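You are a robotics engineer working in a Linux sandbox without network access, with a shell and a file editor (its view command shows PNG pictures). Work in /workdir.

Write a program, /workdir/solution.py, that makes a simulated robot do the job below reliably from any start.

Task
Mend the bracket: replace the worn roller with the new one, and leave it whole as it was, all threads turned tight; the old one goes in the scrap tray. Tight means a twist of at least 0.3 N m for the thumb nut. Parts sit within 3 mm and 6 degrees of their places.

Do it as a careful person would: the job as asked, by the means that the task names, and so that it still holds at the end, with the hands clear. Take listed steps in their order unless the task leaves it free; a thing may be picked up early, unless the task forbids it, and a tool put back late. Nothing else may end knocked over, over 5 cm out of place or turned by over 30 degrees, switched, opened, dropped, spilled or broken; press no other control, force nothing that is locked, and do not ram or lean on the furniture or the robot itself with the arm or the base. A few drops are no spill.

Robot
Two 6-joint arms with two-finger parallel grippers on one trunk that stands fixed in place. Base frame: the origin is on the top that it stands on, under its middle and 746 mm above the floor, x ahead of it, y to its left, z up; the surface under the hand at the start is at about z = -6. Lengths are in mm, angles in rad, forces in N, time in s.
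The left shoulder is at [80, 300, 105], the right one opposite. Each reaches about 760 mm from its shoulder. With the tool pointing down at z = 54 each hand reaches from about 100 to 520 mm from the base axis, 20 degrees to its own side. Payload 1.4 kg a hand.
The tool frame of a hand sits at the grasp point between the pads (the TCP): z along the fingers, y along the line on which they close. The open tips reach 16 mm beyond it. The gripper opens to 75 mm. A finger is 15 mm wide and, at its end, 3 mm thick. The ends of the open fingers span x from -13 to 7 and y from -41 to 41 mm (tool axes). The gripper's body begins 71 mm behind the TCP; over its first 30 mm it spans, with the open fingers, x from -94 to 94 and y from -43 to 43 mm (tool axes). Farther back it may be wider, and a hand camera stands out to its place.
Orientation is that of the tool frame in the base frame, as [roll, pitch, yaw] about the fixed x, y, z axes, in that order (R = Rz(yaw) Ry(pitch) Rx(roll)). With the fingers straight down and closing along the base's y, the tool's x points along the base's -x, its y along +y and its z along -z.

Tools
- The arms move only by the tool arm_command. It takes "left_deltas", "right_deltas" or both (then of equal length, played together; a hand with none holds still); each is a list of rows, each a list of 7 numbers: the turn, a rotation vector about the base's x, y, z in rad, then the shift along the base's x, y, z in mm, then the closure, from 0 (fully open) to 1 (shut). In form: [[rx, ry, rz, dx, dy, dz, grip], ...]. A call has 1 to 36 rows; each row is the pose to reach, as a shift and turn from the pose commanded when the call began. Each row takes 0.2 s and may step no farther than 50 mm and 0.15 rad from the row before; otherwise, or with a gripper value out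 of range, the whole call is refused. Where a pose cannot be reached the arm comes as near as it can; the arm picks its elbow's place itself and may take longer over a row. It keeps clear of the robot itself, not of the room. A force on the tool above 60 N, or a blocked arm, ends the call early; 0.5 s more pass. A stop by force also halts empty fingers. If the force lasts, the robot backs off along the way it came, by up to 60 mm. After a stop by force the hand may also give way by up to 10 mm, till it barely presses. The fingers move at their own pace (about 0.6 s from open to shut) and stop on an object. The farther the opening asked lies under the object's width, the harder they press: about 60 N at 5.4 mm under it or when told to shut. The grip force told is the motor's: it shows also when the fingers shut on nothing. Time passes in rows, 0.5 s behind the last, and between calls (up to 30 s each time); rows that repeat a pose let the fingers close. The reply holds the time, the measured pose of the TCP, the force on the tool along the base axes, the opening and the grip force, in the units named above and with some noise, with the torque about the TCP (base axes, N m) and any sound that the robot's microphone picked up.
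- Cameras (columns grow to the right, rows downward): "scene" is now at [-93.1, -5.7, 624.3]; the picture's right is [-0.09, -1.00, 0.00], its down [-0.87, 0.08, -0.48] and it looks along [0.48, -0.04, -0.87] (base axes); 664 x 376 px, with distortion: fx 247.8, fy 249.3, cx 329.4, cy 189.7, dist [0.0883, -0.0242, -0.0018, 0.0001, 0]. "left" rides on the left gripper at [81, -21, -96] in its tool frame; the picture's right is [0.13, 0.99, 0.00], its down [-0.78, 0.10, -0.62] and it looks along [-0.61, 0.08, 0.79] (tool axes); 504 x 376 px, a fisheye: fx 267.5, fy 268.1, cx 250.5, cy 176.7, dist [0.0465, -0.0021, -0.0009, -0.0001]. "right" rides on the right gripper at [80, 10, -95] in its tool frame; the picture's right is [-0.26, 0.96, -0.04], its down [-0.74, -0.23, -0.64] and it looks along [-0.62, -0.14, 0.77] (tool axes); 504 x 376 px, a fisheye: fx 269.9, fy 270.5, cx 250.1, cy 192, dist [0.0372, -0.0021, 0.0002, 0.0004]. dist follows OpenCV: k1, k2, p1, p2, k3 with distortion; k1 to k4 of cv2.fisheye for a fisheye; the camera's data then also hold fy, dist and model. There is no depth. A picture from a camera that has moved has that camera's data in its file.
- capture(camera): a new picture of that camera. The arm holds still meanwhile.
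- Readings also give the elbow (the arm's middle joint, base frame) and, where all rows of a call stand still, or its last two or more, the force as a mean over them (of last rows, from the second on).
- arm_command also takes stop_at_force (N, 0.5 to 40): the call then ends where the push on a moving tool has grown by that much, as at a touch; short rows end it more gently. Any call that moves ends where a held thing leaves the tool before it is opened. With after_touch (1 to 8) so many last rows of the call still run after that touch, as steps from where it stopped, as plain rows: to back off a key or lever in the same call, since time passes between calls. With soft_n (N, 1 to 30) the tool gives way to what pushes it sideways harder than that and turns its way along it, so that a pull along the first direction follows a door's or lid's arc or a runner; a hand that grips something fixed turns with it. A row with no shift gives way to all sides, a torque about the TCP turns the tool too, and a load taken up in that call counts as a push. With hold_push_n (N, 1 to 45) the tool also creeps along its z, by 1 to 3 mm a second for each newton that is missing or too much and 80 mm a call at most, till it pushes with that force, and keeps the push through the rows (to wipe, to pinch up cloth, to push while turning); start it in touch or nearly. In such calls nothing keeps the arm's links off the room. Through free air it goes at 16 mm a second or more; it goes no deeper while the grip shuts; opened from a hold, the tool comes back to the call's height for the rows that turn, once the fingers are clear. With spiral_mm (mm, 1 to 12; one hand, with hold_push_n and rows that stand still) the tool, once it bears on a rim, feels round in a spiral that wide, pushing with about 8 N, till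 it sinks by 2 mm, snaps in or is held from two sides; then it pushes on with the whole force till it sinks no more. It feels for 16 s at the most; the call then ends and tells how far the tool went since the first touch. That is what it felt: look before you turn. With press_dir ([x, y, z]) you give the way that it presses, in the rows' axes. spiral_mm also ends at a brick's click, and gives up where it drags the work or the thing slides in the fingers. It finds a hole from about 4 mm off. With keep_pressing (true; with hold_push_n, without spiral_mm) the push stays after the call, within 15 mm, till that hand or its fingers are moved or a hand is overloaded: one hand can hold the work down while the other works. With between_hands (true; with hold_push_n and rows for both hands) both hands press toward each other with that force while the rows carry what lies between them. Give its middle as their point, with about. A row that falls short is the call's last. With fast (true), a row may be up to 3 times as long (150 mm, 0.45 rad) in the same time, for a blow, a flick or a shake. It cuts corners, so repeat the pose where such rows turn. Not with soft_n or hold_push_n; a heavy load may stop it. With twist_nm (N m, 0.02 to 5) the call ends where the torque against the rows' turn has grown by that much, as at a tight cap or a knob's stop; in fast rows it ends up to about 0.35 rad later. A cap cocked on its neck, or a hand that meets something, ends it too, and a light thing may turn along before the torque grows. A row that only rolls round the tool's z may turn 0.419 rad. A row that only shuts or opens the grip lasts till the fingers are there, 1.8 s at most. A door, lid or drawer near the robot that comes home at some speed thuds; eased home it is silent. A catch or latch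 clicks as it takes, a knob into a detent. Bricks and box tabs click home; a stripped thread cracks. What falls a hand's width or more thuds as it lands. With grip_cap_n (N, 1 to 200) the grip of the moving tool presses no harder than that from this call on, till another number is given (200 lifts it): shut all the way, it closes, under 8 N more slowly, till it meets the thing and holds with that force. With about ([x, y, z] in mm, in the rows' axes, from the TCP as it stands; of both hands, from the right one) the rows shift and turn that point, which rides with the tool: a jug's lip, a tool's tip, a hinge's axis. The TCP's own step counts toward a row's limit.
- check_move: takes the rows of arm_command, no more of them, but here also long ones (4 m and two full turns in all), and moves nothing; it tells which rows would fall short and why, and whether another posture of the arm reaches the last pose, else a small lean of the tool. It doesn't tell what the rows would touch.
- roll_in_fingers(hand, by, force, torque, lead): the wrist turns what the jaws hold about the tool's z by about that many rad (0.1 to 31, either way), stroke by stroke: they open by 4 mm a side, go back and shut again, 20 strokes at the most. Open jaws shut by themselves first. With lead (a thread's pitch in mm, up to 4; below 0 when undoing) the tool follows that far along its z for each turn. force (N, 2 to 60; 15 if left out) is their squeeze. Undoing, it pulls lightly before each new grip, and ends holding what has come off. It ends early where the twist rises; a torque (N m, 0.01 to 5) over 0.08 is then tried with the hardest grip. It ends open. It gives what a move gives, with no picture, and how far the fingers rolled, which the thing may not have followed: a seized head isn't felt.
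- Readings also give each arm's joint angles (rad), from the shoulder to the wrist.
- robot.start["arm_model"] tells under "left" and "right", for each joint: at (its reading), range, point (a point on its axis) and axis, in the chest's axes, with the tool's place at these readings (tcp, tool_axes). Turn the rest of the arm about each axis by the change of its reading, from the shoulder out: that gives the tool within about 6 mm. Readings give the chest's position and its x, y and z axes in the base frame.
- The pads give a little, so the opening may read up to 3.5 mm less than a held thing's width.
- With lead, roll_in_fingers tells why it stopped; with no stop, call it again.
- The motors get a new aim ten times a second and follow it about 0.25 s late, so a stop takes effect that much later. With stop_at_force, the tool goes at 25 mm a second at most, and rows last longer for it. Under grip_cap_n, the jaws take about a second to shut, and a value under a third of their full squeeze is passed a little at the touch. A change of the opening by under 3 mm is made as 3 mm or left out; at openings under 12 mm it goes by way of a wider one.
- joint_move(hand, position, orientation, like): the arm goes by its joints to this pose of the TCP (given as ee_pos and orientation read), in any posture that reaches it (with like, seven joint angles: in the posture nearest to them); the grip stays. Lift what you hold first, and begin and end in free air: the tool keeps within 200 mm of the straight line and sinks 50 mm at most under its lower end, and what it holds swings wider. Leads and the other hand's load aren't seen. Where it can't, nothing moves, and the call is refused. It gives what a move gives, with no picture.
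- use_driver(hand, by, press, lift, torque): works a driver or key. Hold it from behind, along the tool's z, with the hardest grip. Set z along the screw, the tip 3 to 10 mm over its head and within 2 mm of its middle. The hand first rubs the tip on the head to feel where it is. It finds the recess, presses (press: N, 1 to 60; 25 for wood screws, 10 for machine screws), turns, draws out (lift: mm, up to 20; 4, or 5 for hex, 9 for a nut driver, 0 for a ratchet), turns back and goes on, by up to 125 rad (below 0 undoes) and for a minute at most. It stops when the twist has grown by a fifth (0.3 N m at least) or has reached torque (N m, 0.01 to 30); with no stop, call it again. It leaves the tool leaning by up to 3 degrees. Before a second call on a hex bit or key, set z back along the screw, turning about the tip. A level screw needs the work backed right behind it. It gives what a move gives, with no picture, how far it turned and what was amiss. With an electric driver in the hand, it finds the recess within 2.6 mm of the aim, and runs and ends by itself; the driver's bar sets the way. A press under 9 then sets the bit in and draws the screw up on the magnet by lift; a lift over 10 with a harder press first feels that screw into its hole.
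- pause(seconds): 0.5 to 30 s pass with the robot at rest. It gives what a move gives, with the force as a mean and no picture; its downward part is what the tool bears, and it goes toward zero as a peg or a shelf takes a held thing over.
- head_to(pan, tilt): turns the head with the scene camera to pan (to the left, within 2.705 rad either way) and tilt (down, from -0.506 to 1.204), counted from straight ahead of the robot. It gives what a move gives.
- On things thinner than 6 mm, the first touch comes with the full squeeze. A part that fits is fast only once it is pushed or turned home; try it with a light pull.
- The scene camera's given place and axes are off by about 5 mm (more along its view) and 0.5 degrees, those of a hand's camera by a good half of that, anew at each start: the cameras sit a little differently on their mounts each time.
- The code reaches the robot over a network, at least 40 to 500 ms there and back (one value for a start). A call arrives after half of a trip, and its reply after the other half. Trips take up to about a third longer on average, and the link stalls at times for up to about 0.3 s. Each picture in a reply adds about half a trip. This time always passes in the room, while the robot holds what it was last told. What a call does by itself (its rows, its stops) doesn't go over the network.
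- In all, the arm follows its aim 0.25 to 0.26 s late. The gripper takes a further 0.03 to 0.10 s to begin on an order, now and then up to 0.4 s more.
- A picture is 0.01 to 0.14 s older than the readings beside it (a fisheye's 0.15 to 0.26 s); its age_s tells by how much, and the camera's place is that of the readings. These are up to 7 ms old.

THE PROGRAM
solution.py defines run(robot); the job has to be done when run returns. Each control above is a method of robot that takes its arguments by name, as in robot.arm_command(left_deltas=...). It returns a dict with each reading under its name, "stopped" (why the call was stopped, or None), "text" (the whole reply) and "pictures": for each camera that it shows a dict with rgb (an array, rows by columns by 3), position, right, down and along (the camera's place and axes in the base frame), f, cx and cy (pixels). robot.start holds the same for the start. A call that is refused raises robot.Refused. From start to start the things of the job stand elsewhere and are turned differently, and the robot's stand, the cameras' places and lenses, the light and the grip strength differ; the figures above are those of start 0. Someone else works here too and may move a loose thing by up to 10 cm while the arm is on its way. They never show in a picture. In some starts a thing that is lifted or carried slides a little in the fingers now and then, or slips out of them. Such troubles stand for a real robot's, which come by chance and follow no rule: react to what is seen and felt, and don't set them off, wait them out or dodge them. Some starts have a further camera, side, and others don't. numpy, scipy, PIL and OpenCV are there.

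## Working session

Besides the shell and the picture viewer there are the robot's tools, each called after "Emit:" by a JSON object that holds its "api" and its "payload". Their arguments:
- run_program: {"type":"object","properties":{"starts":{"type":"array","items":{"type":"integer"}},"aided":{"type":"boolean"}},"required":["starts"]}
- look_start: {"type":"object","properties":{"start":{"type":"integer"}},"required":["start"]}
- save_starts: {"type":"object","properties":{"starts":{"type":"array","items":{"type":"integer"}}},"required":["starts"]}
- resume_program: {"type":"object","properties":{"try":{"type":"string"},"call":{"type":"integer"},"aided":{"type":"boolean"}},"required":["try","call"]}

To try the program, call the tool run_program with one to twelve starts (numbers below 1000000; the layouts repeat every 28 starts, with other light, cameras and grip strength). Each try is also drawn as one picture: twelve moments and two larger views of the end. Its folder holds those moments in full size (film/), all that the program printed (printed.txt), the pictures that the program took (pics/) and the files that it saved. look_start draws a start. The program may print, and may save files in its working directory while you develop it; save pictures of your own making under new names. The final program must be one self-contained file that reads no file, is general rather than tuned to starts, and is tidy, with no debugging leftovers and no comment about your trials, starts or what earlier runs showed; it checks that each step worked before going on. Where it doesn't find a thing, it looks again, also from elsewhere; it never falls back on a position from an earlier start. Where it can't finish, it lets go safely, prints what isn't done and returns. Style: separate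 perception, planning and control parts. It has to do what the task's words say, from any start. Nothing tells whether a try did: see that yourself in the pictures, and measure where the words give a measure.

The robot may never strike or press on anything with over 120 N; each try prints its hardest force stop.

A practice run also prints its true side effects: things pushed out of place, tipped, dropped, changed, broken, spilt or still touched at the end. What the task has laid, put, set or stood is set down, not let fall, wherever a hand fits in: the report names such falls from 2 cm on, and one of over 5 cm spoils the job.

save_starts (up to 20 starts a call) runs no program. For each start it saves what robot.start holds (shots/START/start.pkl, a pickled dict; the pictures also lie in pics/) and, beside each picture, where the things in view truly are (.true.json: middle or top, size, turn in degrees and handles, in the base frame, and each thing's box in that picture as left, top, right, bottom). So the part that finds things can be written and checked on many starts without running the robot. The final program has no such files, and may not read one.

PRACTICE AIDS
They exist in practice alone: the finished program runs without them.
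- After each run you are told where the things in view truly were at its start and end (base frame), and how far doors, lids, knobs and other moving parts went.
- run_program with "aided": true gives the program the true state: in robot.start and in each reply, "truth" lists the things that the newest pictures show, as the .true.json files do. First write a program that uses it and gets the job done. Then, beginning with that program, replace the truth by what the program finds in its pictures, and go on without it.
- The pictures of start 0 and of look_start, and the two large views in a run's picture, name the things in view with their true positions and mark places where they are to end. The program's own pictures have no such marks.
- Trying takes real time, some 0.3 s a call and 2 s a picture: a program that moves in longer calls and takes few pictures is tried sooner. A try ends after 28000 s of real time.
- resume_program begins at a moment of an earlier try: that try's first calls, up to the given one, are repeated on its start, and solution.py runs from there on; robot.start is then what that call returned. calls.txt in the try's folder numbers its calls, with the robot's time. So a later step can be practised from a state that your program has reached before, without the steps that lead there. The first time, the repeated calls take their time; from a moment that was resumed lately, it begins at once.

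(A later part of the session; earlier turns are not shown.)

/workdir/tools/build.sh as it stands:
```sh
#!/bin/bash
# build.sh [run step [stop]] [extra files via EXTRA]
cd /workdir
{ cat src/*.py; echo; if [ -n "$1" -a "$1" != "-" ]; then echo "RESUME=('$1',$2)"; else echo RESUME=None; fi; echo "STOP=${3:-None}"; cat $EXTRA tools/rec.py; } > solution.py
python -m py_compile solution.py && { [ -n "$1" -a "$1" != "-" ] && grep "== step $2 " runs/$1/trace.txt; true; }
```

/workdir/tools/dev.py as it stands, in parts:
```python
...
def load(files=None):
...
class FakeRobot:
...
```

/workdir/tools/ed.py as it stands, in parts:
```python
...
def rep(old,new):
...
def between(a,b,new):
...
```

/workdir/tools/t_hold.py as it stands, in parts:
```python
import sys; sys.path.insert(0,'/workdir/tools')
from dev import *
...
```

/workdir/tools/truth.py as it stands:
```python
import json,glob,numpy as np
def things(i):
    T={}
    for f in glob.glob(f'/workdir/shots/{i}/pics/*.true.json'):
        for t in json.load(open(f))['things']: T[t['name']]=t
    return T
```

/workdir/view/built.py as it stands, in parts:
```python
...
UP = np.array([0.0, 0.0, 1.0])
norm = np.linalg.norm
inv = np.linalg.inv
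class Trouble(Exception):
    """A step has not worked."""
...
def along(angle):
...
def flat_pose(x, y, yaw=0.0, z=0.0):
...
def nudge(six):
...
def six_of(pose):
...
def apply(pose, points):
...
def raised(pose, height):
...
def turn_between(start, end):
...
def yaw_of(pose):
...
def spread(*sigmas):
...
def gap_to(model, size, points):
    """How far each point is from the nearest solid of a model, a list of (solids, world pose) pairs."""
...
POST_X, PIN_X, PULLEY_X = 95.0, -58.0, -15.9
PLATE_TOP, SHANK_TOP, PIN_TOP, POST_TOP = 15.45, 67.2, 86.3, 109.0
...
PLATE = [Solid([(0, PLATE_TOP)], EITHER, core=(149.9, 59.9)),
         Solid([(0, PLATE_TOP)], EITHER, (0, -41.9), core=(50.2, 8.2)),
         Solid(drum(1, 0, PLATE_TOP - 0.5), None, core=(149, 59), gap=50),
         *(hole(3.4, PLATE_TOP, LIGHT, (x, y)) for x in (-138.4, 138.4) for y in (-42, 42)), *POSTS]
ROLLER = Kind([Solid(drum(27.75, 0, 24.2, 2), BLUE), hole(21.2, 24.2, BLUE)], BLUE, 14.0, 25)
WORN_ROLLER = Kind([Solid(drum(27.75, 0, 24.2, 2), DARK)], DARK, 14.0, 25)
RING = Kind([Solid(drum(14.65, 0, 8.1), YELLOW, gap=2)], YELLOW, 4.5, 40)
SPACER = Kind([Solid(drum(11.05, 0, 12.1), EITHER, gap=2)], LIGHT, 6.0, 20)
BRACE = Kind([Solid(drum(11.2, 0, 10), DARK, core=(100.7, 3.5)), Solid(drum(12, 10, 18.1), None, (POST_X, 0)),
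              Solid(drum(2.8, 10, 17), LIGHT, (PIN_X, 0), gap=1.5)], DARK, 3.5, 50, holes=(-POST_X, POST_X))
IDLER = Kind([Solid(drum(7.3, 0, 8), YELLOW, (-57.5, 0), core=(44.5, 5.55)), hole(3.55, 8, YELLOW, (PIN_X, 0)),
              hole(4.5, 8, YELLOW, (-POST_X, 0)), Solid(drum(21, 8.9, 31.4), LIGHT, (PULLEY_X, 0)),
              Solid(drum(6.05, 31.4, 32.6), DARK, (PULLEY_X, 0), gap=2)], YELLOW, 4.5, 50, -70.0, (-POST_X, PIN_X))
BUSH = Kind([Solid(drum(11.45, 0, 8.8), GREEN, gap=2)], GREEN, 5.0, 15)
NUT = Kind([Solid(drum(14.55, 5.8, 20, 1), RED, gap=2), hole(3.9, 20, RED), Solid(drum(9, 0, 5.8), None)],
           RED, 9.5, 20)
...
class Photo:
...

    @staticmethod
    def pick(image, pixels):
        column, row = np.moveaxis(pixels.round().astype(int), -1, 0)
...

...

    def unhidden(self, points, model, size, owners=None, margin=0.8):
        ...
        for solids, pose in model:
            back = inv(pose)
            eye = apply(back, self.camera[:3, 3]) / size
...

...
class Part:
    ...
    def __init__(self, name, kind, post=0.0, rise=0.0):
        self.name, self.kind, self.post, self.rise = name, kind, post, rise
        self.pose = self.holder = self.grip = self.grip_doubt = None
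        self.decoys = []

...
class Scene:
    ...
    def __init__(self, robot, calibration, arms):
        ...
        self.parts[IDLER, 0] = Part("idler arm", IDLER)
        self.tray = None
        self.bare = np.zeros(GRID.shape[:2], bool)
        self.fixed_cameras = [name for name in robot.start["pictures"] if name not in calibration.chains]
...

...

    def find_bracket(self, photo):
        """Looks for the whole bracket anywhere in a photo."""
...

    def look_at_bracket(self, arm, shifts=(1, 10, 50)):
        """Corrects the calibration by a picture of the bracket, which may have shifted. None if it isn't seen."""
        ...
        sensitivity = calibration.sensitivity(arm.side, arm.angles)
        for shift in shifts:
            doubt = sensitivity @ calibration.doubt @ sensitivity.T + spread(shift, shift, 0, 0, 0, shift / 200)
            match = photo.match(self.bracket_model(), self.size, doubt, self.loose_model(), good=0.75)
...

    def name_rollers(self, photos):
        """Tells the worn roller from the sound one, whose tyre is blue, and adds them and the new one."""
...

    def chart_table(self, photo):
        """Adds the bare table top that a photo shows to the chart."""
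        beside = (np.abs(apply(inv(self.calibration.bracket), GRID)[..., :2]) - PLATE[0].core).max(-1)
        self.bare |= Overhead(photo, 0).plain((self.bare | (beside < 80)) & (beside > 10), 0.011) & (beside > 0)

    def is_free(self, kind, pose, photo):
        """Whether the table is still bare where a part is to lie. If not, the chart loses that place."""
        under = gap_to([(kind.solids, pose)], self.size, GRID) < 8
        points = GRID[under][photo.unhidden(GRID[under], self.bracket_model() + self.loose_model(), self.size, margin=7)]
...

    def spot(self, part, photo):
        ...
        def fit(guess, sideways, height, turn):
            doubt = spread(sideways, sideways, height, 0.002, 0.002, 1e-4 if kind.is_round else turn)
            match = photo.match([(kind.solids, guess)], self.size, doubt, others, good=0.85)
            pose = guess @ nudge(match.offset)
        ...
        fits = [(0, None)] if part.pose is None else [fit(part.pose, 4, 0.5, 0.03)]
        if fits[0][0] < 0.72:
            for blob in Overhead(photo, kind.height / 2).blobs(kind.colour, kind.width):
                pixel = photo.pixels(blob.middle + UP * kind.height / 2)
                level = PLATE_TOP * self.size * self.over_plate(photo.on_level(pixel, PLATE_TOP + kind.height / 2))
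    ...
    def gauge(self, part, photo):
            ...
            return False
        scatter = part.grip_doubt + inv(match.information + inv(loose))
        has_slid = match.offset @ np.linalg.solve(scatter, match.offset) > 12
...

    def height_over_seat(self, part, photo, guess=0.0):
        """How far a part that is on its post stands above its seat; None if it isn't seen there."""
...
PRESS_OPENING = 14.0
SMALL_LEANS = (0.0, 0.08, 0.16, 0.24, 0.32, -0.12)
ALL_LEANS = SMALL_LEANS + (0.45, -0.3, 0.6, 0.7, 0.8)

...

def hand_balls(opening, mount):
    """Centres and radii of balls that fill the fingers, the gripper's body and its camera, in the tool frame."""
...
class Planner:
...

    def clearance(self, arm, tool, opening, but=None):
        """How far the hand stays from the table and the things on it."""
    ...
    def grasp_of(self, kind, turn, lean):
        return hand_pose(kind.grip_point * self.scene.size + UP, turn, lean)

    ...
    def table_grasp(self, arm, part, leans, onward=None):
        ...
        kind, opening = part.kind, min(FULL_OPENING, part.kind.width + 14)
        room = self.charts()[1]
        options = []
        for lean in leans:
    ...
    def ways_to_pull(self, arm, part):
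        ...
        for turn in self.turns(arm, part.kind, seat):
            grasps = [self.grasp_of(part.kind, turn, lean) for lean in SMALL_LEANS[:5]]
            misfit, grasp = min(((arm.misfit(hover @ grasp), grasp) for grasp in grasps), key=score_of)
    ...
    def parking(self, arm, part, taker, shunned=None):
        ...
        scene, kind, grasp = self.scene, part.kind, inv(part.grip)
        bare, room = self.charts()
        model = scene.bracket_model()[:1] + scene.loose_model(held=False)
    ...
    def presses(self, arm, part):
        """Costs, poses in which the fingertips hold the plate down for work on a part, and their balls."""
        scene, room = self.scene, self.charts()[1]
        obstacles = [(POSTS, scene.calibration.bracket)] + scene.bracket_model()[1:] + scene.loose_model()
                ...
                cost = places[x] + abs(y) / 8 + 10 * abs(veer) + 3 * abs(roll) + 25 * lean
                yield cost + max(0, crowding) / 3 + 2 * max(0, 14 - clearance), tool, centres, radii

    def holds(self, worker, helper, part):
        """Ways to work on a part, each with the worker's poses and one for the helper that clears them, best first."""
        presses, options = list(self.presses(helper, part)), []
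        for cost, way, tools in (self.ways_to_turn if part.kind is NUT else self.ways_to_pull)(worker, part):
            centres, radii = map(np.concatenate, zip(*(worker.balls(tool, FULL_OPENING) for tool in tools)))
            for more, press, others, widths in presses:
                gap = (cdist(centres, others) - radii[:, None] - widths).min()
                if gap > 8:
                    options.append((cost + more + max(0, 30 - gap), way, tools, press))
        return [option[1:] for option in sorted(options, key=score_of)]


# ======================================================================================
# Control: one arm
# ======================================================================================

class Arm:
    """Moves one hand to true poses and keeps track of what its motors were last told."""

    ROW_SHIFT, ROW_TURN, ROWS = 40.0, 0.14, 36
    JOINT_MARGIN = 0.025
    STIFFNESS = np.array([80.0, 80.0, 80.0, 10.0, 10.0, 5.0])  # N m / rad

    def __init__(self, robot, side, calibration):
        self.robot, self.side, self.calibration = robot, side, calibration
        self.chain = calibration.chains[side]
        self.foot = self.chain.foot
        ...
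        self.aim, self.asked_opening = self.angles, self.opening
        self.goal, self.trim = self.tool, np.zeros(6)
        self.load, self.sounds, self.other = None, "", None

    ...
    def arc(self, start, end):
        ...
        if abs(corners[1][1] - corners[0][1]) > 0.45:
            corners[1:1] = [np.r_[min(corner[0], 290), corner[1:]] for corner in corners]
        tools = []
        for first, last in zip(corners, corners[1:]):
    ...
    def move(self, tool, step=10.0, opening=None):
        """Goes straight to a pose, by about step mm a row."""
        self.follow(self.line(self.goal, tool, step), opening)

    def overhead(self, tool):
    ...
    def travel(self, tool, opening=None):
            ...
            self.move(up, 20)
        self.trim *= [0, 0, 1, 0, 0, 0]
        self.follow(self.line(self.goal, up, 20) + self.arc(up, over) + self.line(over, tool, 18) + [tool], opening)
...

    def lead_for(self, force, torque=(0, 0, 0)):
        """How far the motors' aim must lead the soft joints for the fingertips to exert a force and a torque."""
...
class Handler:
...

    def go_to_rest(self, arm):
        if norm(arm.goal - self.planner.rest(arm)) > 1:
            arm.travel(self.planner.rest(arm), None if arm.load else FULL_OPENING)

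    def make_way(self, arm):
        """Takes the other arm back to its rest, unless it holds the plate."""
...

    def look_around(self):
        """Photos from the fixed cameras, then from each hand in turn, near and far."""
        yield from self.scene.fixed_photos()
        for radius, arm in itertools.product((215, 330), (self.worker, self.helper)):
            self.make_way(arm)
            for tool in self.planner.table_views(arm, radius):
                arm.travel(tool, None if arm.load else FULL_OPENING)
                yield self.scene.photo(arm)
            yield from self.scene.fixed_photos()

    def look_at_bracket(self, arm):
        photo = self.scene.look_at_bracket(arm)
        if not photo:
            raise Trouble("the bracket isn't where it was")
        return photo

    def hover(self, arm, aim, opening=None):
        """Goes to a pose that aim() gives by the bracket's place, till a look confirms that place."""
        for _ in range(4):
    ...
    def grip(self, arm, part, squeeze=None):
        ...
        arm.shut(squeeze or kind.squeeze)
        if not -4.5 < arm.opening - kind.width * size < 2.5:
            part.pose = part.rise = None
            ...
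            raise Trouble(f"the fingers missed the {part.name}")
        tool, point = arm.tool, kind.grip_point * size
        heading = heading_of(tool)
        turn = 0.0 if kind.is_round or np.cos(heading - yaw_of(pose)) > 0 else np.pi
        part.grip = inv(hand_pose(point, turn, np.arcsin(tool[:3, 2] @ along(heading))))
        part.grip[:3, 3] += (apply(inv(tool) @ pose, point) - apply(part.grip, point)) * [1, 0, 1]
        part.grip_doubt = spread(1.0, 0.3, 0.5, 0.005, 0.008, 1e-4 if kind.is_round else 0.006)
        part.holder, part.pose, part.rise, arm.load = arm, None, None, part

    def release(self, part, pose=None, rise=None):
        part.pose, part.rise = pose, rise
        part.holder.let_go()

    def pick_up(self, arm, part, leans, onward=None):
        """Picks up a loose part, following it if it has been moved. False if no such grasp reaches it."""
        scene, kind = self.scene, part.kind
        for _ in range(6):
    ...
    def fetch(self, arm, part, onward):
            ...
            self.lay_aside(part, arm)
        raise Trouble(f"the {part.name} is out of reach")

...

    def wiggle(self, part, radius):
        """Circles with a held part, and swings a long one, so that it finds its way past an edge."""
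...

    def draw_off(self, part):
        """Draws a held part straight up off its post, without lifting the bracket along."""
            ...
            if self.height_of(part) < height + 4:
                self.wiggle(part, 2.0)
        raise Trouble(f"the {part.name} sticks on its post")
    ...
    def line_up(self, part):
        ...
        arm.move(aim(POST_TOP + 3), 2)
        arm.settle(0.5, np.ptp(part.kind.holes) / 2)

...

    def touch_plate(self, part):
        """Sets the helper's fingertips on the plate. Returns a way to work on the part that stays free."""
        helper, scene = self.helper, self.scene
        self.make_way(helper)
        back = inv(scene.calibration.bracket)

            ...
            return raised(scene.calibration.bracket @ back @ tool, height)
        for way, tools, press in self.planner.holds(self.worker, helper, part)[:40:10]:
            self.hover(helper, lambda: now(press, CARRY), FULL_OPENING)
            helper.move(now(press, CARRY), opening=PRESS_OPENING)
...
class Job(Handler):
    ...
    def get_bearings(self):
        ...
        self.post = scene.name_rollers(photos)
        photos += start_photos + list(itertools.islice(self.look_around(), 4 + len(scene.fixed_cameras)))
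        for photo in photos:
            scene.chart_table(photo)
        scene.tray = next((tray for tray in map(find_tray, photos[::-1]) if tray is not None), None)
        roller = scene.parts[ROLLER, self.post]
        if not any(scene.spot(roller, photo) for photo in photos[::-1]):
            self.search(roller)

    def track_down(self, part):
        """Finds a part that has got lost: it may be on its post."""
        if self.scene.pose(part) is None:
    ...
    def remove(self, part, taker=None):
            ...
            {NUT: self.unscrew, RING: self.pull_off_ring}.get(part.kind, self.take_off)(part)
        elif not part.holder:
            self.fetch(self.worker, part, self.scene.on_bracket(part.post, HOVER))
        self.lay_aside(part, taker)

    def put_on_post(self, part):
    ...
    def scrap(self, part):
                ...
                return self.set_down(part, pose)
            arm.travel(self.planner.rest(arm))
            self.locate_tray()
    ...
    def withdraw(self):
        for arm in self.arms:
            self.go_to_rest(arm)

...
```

```bash
cd /workdir && cat tools/t_hold.py; cat > /tmp/e.py <<'E'
import sys; sys.path.insert(0,'/workdir/tools')
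from ed import *
# ---- arm
rep("""        self.goal, self.trim = self.tool, np.zeros(6)
""","""        self.goal, self.trim, self.usual_trim = self.tool, np.zeros(6), np.zeros(6)
        self.rest, self.swing_radius = drawn_in(self, 0.0), DRAWN_IN
""")
rep("""            corners[1:1] = [np.r_[min(corner[0], 290), corner[1:]] for corner in corners]
""","""            radius = max(self.swing_radius, 240 * bool(self.load and not self.load.kind.is_round))
            corners[1:1] = [np.r_[min(corner[0], radius), corner[1:4], corner[4:] / 3] for corner in corners]
""")
rep('''        """Goes straight to a pose, by about step mm a row."""
''','''        """Goes straight to a pose, by about step mm a row."""
        self.trim = (self.trim + self.usual_trim) / 2
''')
between("        self.trim *= [0, 0, 1, 0, 0, 0]","    def lead_for",'''        self.trim = self.usual_trim
        self.follow(self.line(self.goal, up, 20) + self.arc(up, over) + self.line(over, tool, 18) + [tool], opening)
        self.settle(8.0)

    def settle(self, tolerance, lever=0.0):
        """Trims the command till the hand rests near its goal. A lever makes its attitude count as well."""
        goal = self.calibration.tool(self.side, self.reach(self.goal))
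        limit = np.array([4, 4, 6, 0.02, 0.02, 0.02])
        for last in (False, False, False, True):
            miss = np.r_[tips_of(goal) - tips_of(self.tool), turn_between(self.tool, goal)]
            self.usual_trim = 0.8 * self.usual_trim + 0.2 * np.clip(self.trim + miss, -limit, limit)
            if last or norm(miss * [1, 1, 0.8, lever / 3, lever / 3, lever]) < tolerance:
                break
            self.trim = np.clip(self.trim + 0.7 * miss, -2 * limit, 2 * limit)
            self.follow([self.goal])
        if norm(miss[:3]) > 10:
            self.goal = self.tool
            raise Trouble(f"something is in the {self.side} hand's way")

''')
# ---- planning
rep("""SMALL_LEANS = (0.0, 0.08, 0.16, 0.24, 0.32, -0.12)
ALL_LEANS = SMALL_LEANS + (0.45, -0.3, 0.6, 0.7, 0.8)""","""DRAWN_IN = 190.0  # how far from its foot a hand swings where little room is known
SMALL_LEANS = (0.0, 0.08, 0.16, 0.24, 0.32, 0.4, 0.48, -0.12)
ALL_LEANS = SMALL_LEANS + (-0.3, 0.6, 0.7, 0.8)""")
rep('''def hand_balls(opening, mount):''','''def drawn_in(arm, outward, radius=DRAWN_IN):
    """A pose high over the table and near the arm's foot, swung away from the other arm by an angle."""
    swing = outward * np.sign(arm.foot[1])
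    return hand_pose(arm.foot + along(swing) * radius + UP * 180, swing)


def gap_between(balls, others):
    return (cdist(balls[0], others[0]) - balls[1][:, None] - others[1]).min()


def hand_balls(opening, mount):''')
between("    @staticmethod\n    def table_views","    def clearance",'''    def has_room(self, arm, outward, radius):
        """Whether the table is known to be free of tall things under the hand, at these swings and out to a radius."""
        points = [tips_of(drawn_in(arm, swing, far)) for swing in outward for far in range(200, int(radius) + 120, 20)]
        return at_cells(self.scene.room(), np.array(points)).min() > 0

    def swing_radius(self, arm):
        return next((radius for radius in (290, 240) if self.has_room(arm, np.linspace(-1.1, 0, 23), radius)), DRAWN_IN)

    def table_views(self, arm, radius):
        for outward in (-1.2, -0.4, 0.4, 1.2) if radius == DRAWN_IN else (0.7, 0.0, -0.7):
            if (radius == DRAWN_IN and outward < 1) or outward == 0 or self.has_room(arm, [outward], radius):
                yield drawn_in(arm, outward, radius)

''')
rep("room = self.charts()[1]\n        options","room = self.scene.room()\n        options")
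rep("bare, room = self.charts()","bare, room = ndimage.distance_transform_edt(ndimage.binary_closing(scene.bare), CELL), scene.room()")
rep("scene, room = self.scene, self.charts()[1]","scene, room = self.scene, self.scene.room()")
rep("self.scene.size + UP, turn, lean)","self.scene.size + UP * 3 * abs(lean), turn, lean)")
rep("SMALL_LEANS[:5]","SMALL_LEANS[:-1]")
between("    def holds(",None,'''    def holds(self, worker, helper, part):
        """Ways to work on a part, best first, each with the worker's rest and poses and the helper's press."""
        def balls(arm, tools, opening=FULL_OPENING):
            return [np.concatenate(column) for column in zip(*(arm.balls(tool, opening) for tool in tools))]

        @functools.cache
        def route(number, outward):
            rest, tools = drawn_in(worker, outward), ways[number][2]
            return balls(worker, [tool for end in (0, -1) for tool in worker.arc(rest, worker.overhead(tools[end]))[::2]])
        ways = list((self.ways_to_turn if part.kind is NUT else self.ways_to_pull)(worker, part))
        presses, options = list(self.presses(helper, part)), []
        for number, (cost, _, tools) in enumerate(ways):
            at_work = balls(worker, tools)
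            gaps = [gap_between(at_work, pressing) for _, _, pressing in presses]
            options += [(cost + more + max(0, 30 - gap), number, press, pressing)
                        for gap, (more, press, pressing) in zip(gaps, presses) if gap > 8]
        for _, number, press, pressing in sorted(options, key=score_of):
            for outward in (0.0, 0.4, 0.8):
                rest = drawn_in(worker, outward)
                if gap_between(route(number, outward), pressing) > 8 and gap_between(
                        worker.balls(rest), balls(helper, [raised(press, CARRY), raised(press, CARRY / 2)])) > 30:
                    yield ways[number][1], rest, ways[number][2], press
                    break


''')
rep("2 * max(0, 14 - clearance), tool, centres, radii","2 * max(0, 14 - clearance), tool, (centres, radii)")
# ---- scene
rep('''    def is_free(self''','''    def room(self):
        """For each cell, its distance from places that aren't known to be free of tall things; negative in them."""
        known = gap_to(self.bracket_model()[:1] + self.loose_model(held=False), self.size, GRID) < 25
        unknown = ndimage.binary_opening(~(self.bare | known), iterations=7)
        return ndimage.distance_transform_edt(~unknown, CELL) - ndimage.distance_transform_edt(unknown, CELL)

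    def is_free(self''')
between("        for shift in shifts:\n            doubt = sens","    def name_rollers",'''
        def doubt(shift):
            return sensitivity @ calibration.doubt @ sensitivity.T + spread(shift, shift, 0, 0, 0, shift / 200)

        def surprise(shift):
            return match.offset @ np.linalg.solve(doubt(shift), match.offset) + np.linalg.slogdet(doubt(shift))[1]
        for shift in shifts:
            match = photo.match(self.bracket_model(), self.size, doubt(shift), self.loose_model(), good=0.75)
            if match.count > 60 and match.quality > 0.6:
                calibration.loosen("bracket", min(shifts, key=surprise) * np.array([1, 1, 1 / 200]))
                calibration.learn(sensitivity, match)
                return self.photo(arm, picture)
        return None

''')
between("        scatter = part.grip_doubt","    def height_over_seat",'''        expected = six_of(inv(part.grip) @ part.first_grip)
        surprise = match.offset - expected
        if surprise @ np.linalg.solve(part.grip_doubt + inv(match.information + inv(loose)), surprise) > 30:
            part.first_grip = part.grip = part.grip @ nudge(match.offset)
        else:
            firmness = inv(part.grip_doubt)
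            part.grip = part.grip @ nudge(np.linalg.solve(match.information + firmness, match.pull + firmness @ expected))
        return True

''')
rep("self.pose = self.holder = self.grip = self.grip_doubt = None","self.pose = self.holder = self.grip = self.first_grip = self.grip_doubt = None")
rep("""            doubt = spread(sideways, sideways, height, 0.002, 0.002, 1e-4 if kind.is_round else turn)
""","""            doubt = spread(sideways, sideways, *((height, 0.002, 0.002, 1e-4) if kind.is_round else (2, 0.01, 0.01, turn)))
""")
rep("""        if fits[0][0] < 0.72:
""","""        if fits[0][0] < 0.72:
            room = self.room()
""")
rep("""                if photo.unhidden(middle[None], others, self.size)[0] and \\""","""                if photo.unhidden(middle[None], others, self.size)[0] and at_cells(room, middle) > -45 and \\""")
# ---- parts: deeper grips
rep("YELLOW, 4.5, 40)","YELLOW, 3.5, 40)")
rep("LIGHT, 6.0, 20)","LIGHT, 5.0, 20)")
rep("DARK, 3.5, 50,","DARK, 2.5, 50,")
rep("YELLOW, 4.5, 50,","YELLOW, 3.3, 50,")
rep("GREEN, 5.0, 15)","GREEN, 3.5, 15)")
# ---- handler
between("    def go_to_rest","    def make_way",'''    def go_to_rest(self, arm):
        if norm(arm.goal - arm.rest) > 1:
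            arm.travel(arm.rest, None if arm.load else FULL_OPENING)

''')
between("    def look_around","    def hover",'''    def look_around(self):
        """Photos from the fixed cameras, then from each hand in turn, near and far."""
        yield from map(self.scene.chart_table, self.scene.fixed_photos())
        for radius, arm in itertools.product((DRAWN_IN, 315), (self.worker, self.helper)):
            self.make_way(arm)
            for tool in self.planner.table_views(arm, radius):
                arm.travel(tool, None if arm.load else FULL_OPENING)
                yield self.scene.chart_table(self.scene.photo(arm))
            yield from map(self.scene.chart_table, self.scene.fixed_photos())

    def look_at_bracket(self, arm):
        photo = self.scene.look_at_bracket(arm)
        if not photo:
            any(map(self.scene.follow_bracket, self.scene.fixed_photos()))
            raise Trouble("the bracket isn't where it was")
        return photo

''')
between("    def find_bracket","    def look_at_bracket(self, arm, shifts",'''    def find_bracket(self, photo, guesses=None, doubt=spread(5, 5, 15, 0.01, 0.01, 0.03)):
        """Looks for the bracket near some guesses, or for the whole of it anywhere in a photo."""
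        best, found = 0.62, None
        back = inv(self.calibration.bracket)
        for guess in guesses or bracket_guesses(photo):
            model = [(solids, guess @ back @ pose) for solids, pose in self.bracket_model()]
            match = photo.match(model, self.size, doubt, good=0.7)
            if match.quality > best and match.count > 150:
                pose = guess @ nudge(match.offset)
                best, found = match.quality, flat_pose(*photo.on_level(photo.pixels(pose[:3, 3]), 0)[:2], yaw_of(pose))
        if found is not None:
            self.calibration.place_bracket(found)
            self.bracket_found = True
        return found is not None

    def follow_bracket(self, photo):
        guesses = [self.calibration.bracket @ flat_pose(0, 0, yaw) for yaw in (0, -0.3, 0.3, -0.6, 0.6)]
        return self.find_bracket(photo, guesses, spread(45, 45, 8, 0.01, 0.01, 0.1))

''')
rep("""        self.tray = None
        self.bare""","""        self.tray, self.bracket_found = None, False
        self.bare""")
between("    def chart_table","    def room",'''    def chart_table(self, photo):
        """Adds the bare table top that a photo shows to the chart, and passes the photo on."""
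        if self.bracket_found:
            beside = (np.abs(apply(inv(self.calibration.bracket), GRID)[..., :2]) - PLATE[0].core).max(-1)
            self.bare |= Overhead(photo, 0).plain((self.bare | (beside < 80)) & (beside > 10), 0.011) & (beside > 0)
        return photo

''')
between("        if not -4.5 < arm.opening","    def release",'''        tool, point = arm.tool, kind.grip_point * size
        depth = apply(inv(pose), tips_of(tool))[2]
        too_deep = part.rise is not None and depth < 0.5
        if too_deep or depth > kind.solids[0].profile[-1, 1] * size - 1.8 or not -5 < arm.opening - kind.width * size < 2.5:
            part.pose = part.rise = None
            arm.open(kind.width + 14)
            raise Trouble(f"the fingers missed the {part.name}")
        heading = heading_of(tool)
        turn = 0.0 if kind.is_round or np.cos(heading - yaw_of(pose)) > 0 else np.pi
        part.grip = part.first_grip = inv(hand_pose(point, turn, np.arcsin(tool[:3, 2] @ along(heading))))
        part.grip[:3, 3] += (apply(inv(tool) @ pose, point) - apply(part.grip, point)) * [1, 0, 1]
        part.grip_doubt = spread(1.0, 0.3, 0.5, 0.005, 0.008, 1e-4 if kind.is_round else 0.006)
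        part.holder, part.pose, part.rise, arm.load = arm, None, None, part

''')
between("    def wiggle","    def draw_off",'''    def wiggle(self, part, sideways, down=0.0):
        """Pushes a held part round in circles, and swings a long one, so that it finds its way past an edge."""
        arm, twist = part.holder, sideways * np.ptp(part.kind.holes) / 2500
        centre = arm.aim + arm.lead_for(-UP * down)
        arm.play([centre + arm.lead_for(along(angle) * sideways, UP * twist * np.sin(angle * 0.75))
                  for angle in np.arange(16) * np.pi / 4] + [centre])

''')
rep("self.wiggle(part, 2.0)","self.wiggle(part, 1.0)")
between("        arm.settle(0.5, np.ptp","    def touch_plate",'''        arm.settle(0.9, np.ptp(part.kind.holes) / 2)

    def slide_down(self, part, floor):
        """Slides a held part down its post to about the floor, working it past the edges on the way."""
        arm, size = part.holder, self.scene.size

        def push_to(height, below):
            """Lowers the part to a height and pushes on lightly. Tells whether it gets below the other height."""
            goal = raised(arm.goal, height * size - (arm.goal @ part.grip)[2, 3])
            if self.height_of(part) > height + 10:
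                arm.move(raised(goal, 5), 5)
            arm.move(goal, 2)
            arm.play([arm.aim + arm.lead_for(-UP * force) for force in (0.7, 1.4, 2.0)])
            for sideways in (1.0, 1.5, 2.0, 2.5, 3.0):
                if self.height_of(part) < below:
                    break
                self.wiggle(part, sideways, 0.2)
            return self.height_of(part) < below
        for edge in (POST_TOP, PIN_TOP if part.kind is IDLER else SHANK_TOP):
            if floor < edge < self.height_of(part) + 2 and not push_to(edge - 1.5, edge - 2.7):
                self.draw_off(part)
                raise Trouble(f"the {part.name} caught on its post")
        push_to(floor, floor + 2.5)
        self.ease_off(arm)

''')
rep("""        self.make_way(helper)
        back = inv""","""        back = inv""")
rep("""        for way, tools, press in self.planner.holds(self.worker, helper, part)[:40:10]:
""","""        holds = list(itertools.islice(self.planner.holds(self.worker, helper, part), 0, 30, 10))
        for way, self.worker.rest, tools, press in holds:
            self.make_way(helper)
""")
rep("""        photos += start_photos + list(itertools.islice(self.look_around(), 4 + len(scene.fixed_cameras)))
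        for photo in photos:
            scene.chart_table(photo)
""","""        photos = list(map(scene.chart_table, photos + start_photos))
        photos += itertools.islice(self.look_around(), 3 + 2 * len(scene.fixed_cameras))
""")
rep("""            self.search(roller)
""","""            self.search(roller)
        for arm in self.arms:
            arm.swing_radius = self.planner.swing_radius(arm)
""")
rep("arm.travel(self.planner.rest(arm))","self.go_to_rest(arm)")
rep("""        raise Trouble(f"the {part.name} is out of reach")""","""        if not part.holder:
            part.decoys.append(part.pose[:3, 3])
            part.pose = None
        raise Trouble(f"the {part.name} is out of reach")""")
E
python /tmp/e.py && tools/build.sh
```

```text
import sys; sys.path.insert(0,'/workdir/tools')
from dev import *
from truth import things
import time
m=load()
globals().update({k:v for k,v in m.__dict__.items() if not k.startswith('__')})
j=state(m,'009_start19',7)
sc=j.scene; sc.bare[:]=True; sc.tray=None
for p in sc.parts.values():
    if p.rise is None: p.pose=None
for i in range(int(sys.argv[1]),28,2):
  T=things(i); p=T['bracket plate']
  B=flat_pose(*p['centre'][:2],np.radians(p['yaw']))
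  wx=apply(inv(B),T['worn roller']['centre'])[0]
  for flip in (0,np.pi):
    sc.calibration.place_bracket(B@flat_pose(0,0,flip))
    w,h=j.planner.worker_and_helper(); ring=sc.parts[RING,j.post]; t=time.time()
    H=j.planner.holds(w,h,ring)
    if not H: print(i,flip,'NONE'); continue
    g,tool=H[0]; seat=sc.seat(ring)
    c,r=map(np.concatenate,zip(*[w.balls(raised(seat,z)@g,45) for z in (0,25,50,75)])); o,ww=h.balls(tool,14)
    print(i,round(wx),'B' if flip else 'A',len(H),(apply(inv(sc.calibration.bracket),tips_of(tool))/sc.size).round(),'lean',round(np.arccos(-tool[2,2]),2),'q',h.reach(tool),'gap',round((cdist(c,o)-r[:,None]-ww).min()),'d',round(norm(tips_of(tool)-h.foot)),round(time.time()-t,1))
```

```bash
cd /workdir && python - <<'E'
import sys; sys.path.insert(0,'/workdir/tools')
from ed import *
rep("""        push_to(floor, floor + 2.5)
        self.ease_off(arm)
""","""        push_to(floor - 1, floor + 2.5)
        arm.move(raised(arm.goal, -1.5))
""")
E
cat > tools/t_hold.py <<'E'
import sys; sys.path.insert(0,'/workdir/tools')
from dev import *
from truth import things
import time
m=load()
globals().update({k:v for k,v in m.__dict__.items() if not k.startswith('__')})
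LEAF={14:([655,-5],-57)}
for i in (map(int,sys.argv[2:]) if sys.argv[2:] else range(int(sys.argv[1]),28,2)):
    R=FakeRobot(); R.start=pickle.load(open(f'/workdir/shots/{i}/start.pkl','rb')); j=Job(R); sc=j.scene; P=j.planner
    ph=list(sc.fixed_photos(R.start['pictures'])); assert any(map(sc.find_bracket,ph))
    j.post=-POST_X
    for x,k in ((-POST_X,WORN_ROLLER),(POST_X,ROLLER)): sc.parts[k,x]=Part('r',k,x)
    for p in ph+[sc.photo(a,R.start['pictures'][a.side]) for a in j.arms]: sc.chart_table(p)
    sc.tray=find_tray(ph[0])
    T=things(i); l=T.get('leaflet'); pts=np.array([[2000.,0,0]])
    if l:
        w,d,h=l['size']; pts=apply(flat_pose(*l['centre'][:2],np.radians(l['yaw'])),[(x,-d/2+z*0.49,z) for x in np.linspace(-w/2,w/2,40) for z in np.linspace(0,h,30)])
    leaf=(pts,np.zeros(len(pts)))
    w,h=P.worker_and_helper()
    for a in j.arms: a.swing_radius=P.swing_radius(a)
    g=lambda a,tools:round(min(gap_between(a.balls(t,75),leaf) for t in tools))
    o=f'{i} swing {w.swing_radius} {h.swing_radius} views '+' '.join(f'{len(v)}:{g(a,v)}' for r in (DRAWN_IN,315) for a in (w,h) for v in [list(P.table_views(a,r))])
    for key in ((NUT,-POST_X),(NUT,POST_X),(RING,-POST_X)):
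        if key[0] is RING:
            for k,p in sc.parts.items():
                if k[0] in (NUT,BUSH,BRACE,IDLER) or k==(SPACER,-POST_X): p.rise=None
        t=time.time(); H=list(itertools.islice(P.holds(w,h,sc.parts[key]),0,30,10))
        if not H: o+=' | NONE'; continue
        way,rest,tools,press=H[0]
        o+=f" | {len(H)} {way if key[0] is NUT else ''} out {abs(heading_of(rest)):.1f} {(apply(inv(sc.calibration.bracket),tips_of(press))/sc.size)[:2].astype(int)} leaf {g(h,h.arc(h.rest,raised(press,CARRY))+[press,raised(press,60)])} {time.time()-t:.0f}s"
    print(o,flush=True)
E
(python tools/t_hold.py 0 > /tmp/h0 2>&1 & python tools/t_hold.py 1 >/tmp/h1 2>&1; wait; sort -n /tmp/h0 /tmp/h1)
```

```text
0 swing 290 290 views 4:271 3:427 2:161 2:312 | 3 (0.0, 1.6) out 0.0 [-129  -37] leaf 279 4s | 3 (0.0, 1.6) out 0.0 [-126   46] leaf 201 4s | 3  out 0.0 [-130  -48] leaf 288 4s
1 swing 290 290 views 3:363 3:395 2:253 2:289 | 3 (0.0, 1.6) out 0.0 [-130  -39] leaf 316 3s | 3 (0.0, 1.6) out 0.0 [-126   44] leaf 234 3s | 3  out 0.0 [-129  -49] leaf 315 4s
2 swing 240 190.0 views 4:289 3:236 2:180 1:128 | 3 (0.0, 1.6) out 0.0 [-131   38] leaf 212 3s | 3 (0.0, 1.6) out 0.0 [-126   42] leaf 213 3s | 3  out 0.0 [-130   46] leaf 167 4s
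3 swing 290 290 views 4:339 3:381 2:231 2:268 | 3 (0.0, 1.6) out 0.0 [-129   36] leaf 226 3s | 3 (0.08, 1.6) out 0.0 [-127  -47] leaf 274 3s | 3  out 0.0 [-129   46] leaf 222 4s
4 swing 190.0 290 views 4:315 3:339 3:204 2:240 | 3 (0.0, 1.6) out 0.0 [-129   37] leaf 284 3s | 3 (0.0, 1.6) out 0.0 [-126  -46] leaf 284 3s | 3  out 0.0 [-129   47] leaf 280 4s
5 swing 190.0 290 views 3:1717 3:1717 2:1595 2:1595 | 3 (0.08, 1.6) out 0.0 [-132  -40] leaf 1666 3s | 3 (0.24, 1.3) out 0.0 [-126  -43] leaf 1660 3s | 3  out 0.0 [-132  -40] leaf 1666 4s
6 swing 290 290 views 4:323 3:377 2:214 2:264 | 3 (0.0, 1.6) out 0.0 [-129   37] leaf 313 3s | 3 (0.0, 1.6) out 0.0 [-126   46] leaf 279 3s | 3  out 0.0 [-129   47] leaf 313 4s
7 swing 290 290 views 4:317 3:399 2:207 2:289 | 3 (0.08, 1.6) out 0.0 [-138  -25] leaf 173 4s | 3 (0.0, 1.6) out 0.0 [-129   52] leaf 93 4s | 3  out 0.0 [-128  -41] leaf 183 4s
8 swing 290 190.0 views 3:290 3:360 2:180 2:254 | 3 (0.24, 1.3) out 0.0 [-137  -25] leaf 165 4s | 3 (0.0, 1.6) out 0.0 [-129   51] leaf 88 4s | 3  out 0.0 [-128  -41] leaf 174 4s
9 swing 290 290 views 3:404 3:352 3:297 2:250 | 3 (0.24, 1.0) out 0.0 [-134  -34] leaf 207 4s | 3 (0.08, 1.6) out 0.0 [-128   50] leaf 128 3s | 3  out 0.0 [-134  -34] leaf 207 4s
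10 swing 190.0 290 views 3:1717 3:1717 2:1595 3:1595 | 3 (0.08, 1.6) out 0.0 [-129  -36] leaf 1605 4s | 3 (0.08, 1.6) out 0.0 [-127   47] leaf 1486 4s | 3  out 0.0 [-129  -36] leaf 1605 4s
11 swing 190.0 290 views 3:396 3:335 2:287 2:226 | 3 (0.16, 1.3) out 0.0 [-129  -36] leaf 241 4s | 3 (0.08, 1.6) out 0.0 [-127   47] leaf 157 3s | 3  out 0.0 [-128  -46] leaf 246 4s
12 swing 290 290 views 3:298 3:469 2:190 2:359 | 3 (0.0, 1.6) out 0.0 [-130  -38] leaf 316 4s | 3 (0.0, 1.6) out 0.0 [-126   45] leaf 234 4s | 3  out 0.0 [-129  -48] leaf 320 4s
13 swing 190.0 240 views 4:275 3:428 1:167 2:319 | 3 (0.08, 1.6) out 0.0 [-41 -27] leaf 138 5s | 3 (0.0, 1.6) out 0.0 [-144  -34] leaf 71 4s | 3  out 0.0 [-144  -28] leaf 92 5s
14 swing 190.0 240 views 3:1717 3:1717 3:1595 2:1595 | 3 (0.08, 1.6) out 0.0 [-131  -39] leaf 1666 4s | 3 (0.32, 1.3) out 0.0 [-126   42] leaf 1562 4s | 3  out 0.0 [-130  -50] leaf 1665 4s
15 swing 290 290 views 4:283 3:338 2:173 2:225 | 3 (0.08, 1.6) out 0.0 [140 -32] leaf 272 4s | 3 (0.0, 1.6) out 0.0 [-137  -32] leaf 119 4s | 3  out 0.0 [-11 -33] leaf 200 5s
16 swing 290 290 views 4:1717 3:1717 2:1595 2:1595 | 3 (0.24, 1.3) out 0.0 [143 -23] leaf 1677 5s | 3 (0.0, 1.6) out 0.0 [-141  -33] leaf 1481 4s | 3  out 0.0 [ -7 -33] leaf 1627 5s
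17 swing 190.0 290 views 4:269 3:318 3:158 2:222 | 3 (0.0, 1.6) out 0.0 [-129   43] leaf 279 4s | 3 (0.0, 1.6) out 0.0 [-138   34] leaf 273 4s | 3  out 0.0 [-129   43] leaf 279 4s
18 swing 290 190.0 views 3:276 3:71 3:170 1:59 | 3 (0.0, 1.6) out 0.0 [-130  -39] leaf 62 3s | 3 (0.08, 1.6) out 0.0 [-126   43] leaf 47 4s | 3  out 0.0 [-129  -49] leaf 60 4s
19 swing 290 290 views 3:335 3:430 2:226 2:314 | 3 (0.08, 1.6) out 0.0 [-129  -36] leaf 275 4s | 3 (0.0, 1.6) out 0.0 [-127   48] leaf 190 3s | 3  out 0.0 [-129  -46] leaf 284 4s
20 swing 290 290 views 4:350 3:401 2:239 2:295 | 3 (0.32, 1.0) out 0.0 [-140  -25] leaf 127 4s | 3 (0.0, 1.6) out 0.0 [-139  -32] leaf 109 4s | 3  out 0.0 [-140  -24] leaf 121 4s
21 swing 290 290 views 4:285 4:376 3:173 3:272 | 3 (0.24, 1.3) out 0.0 [-141  -34] leaf 125 4s | 3 (0.0, 1.6) out 0.0 [-141   11] leaf 73 4s | 3  out 0.0 [-141  -25] leaf 123 5s
22 swing 290 240 views 3:330 3:159 2:220 3:50 | 3 (0.0, 1.6) out 0.0 [-129   38] leaf 100 4s | 3 (0.08, 1.6) out 0.0 [-126  -45] leaf 126 4s | 3  out 0.0 [-133  -41] leaf 131 4s
23 swing 190.0 190.0 views 3:428 3:437 3:327 2:327 | 3 (0.16, 1.3) out 0.0 [127  48] leaf 197 4s | 3 (0.32, 1.0) out 0.0 [135  42] leaf 219 4s | 3  out 0.0 [-21 -45] leaf 228 5s
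24 swing 290 290 views 4:303 3:501 2:197 2:391 | 3 (0.08, 1.6) out 0.0 [-129  -36] leaf 303 4s | 3 (0.0, 1.6) out 0.0 [-127   48] leaf 218 4s | 3  out 0.0 [-129  -36] leaf 303 4s
25 swing 290 290 views 4:334 3:467 2:225 2:356 | 3 (0.0, 1.6) out 0.0 [-130  -38] leaf 348 4s | 3 (0.0, 1.6) out 0.0 [-126   45] leaf 260 3s | 3  out 0.0 [-129  -48] leaf 349 4s
26 swing 290 290 views 3:282 3:317 2:171 2:219 | 3 (0.0, 1.6) out 0.0 [-129  -37] leaf 177 3s | 3 (0.0, 1.6) out 0.0 [-126   46] leaf 97 4s | 3  out 0.0 [-129  -37] leaf 177 4s
27 swing 290 290 views 3:401 3:356 3:294 2:259 | 3 (0.32, 1.0) out 0.0 [-133   41] leaf 154 4s | 3 (0.24, 1.0) out 0.0 [-126   46] leaf 142 4s | 3  out 0.0 [-132  -37] leaf 220 4s
```

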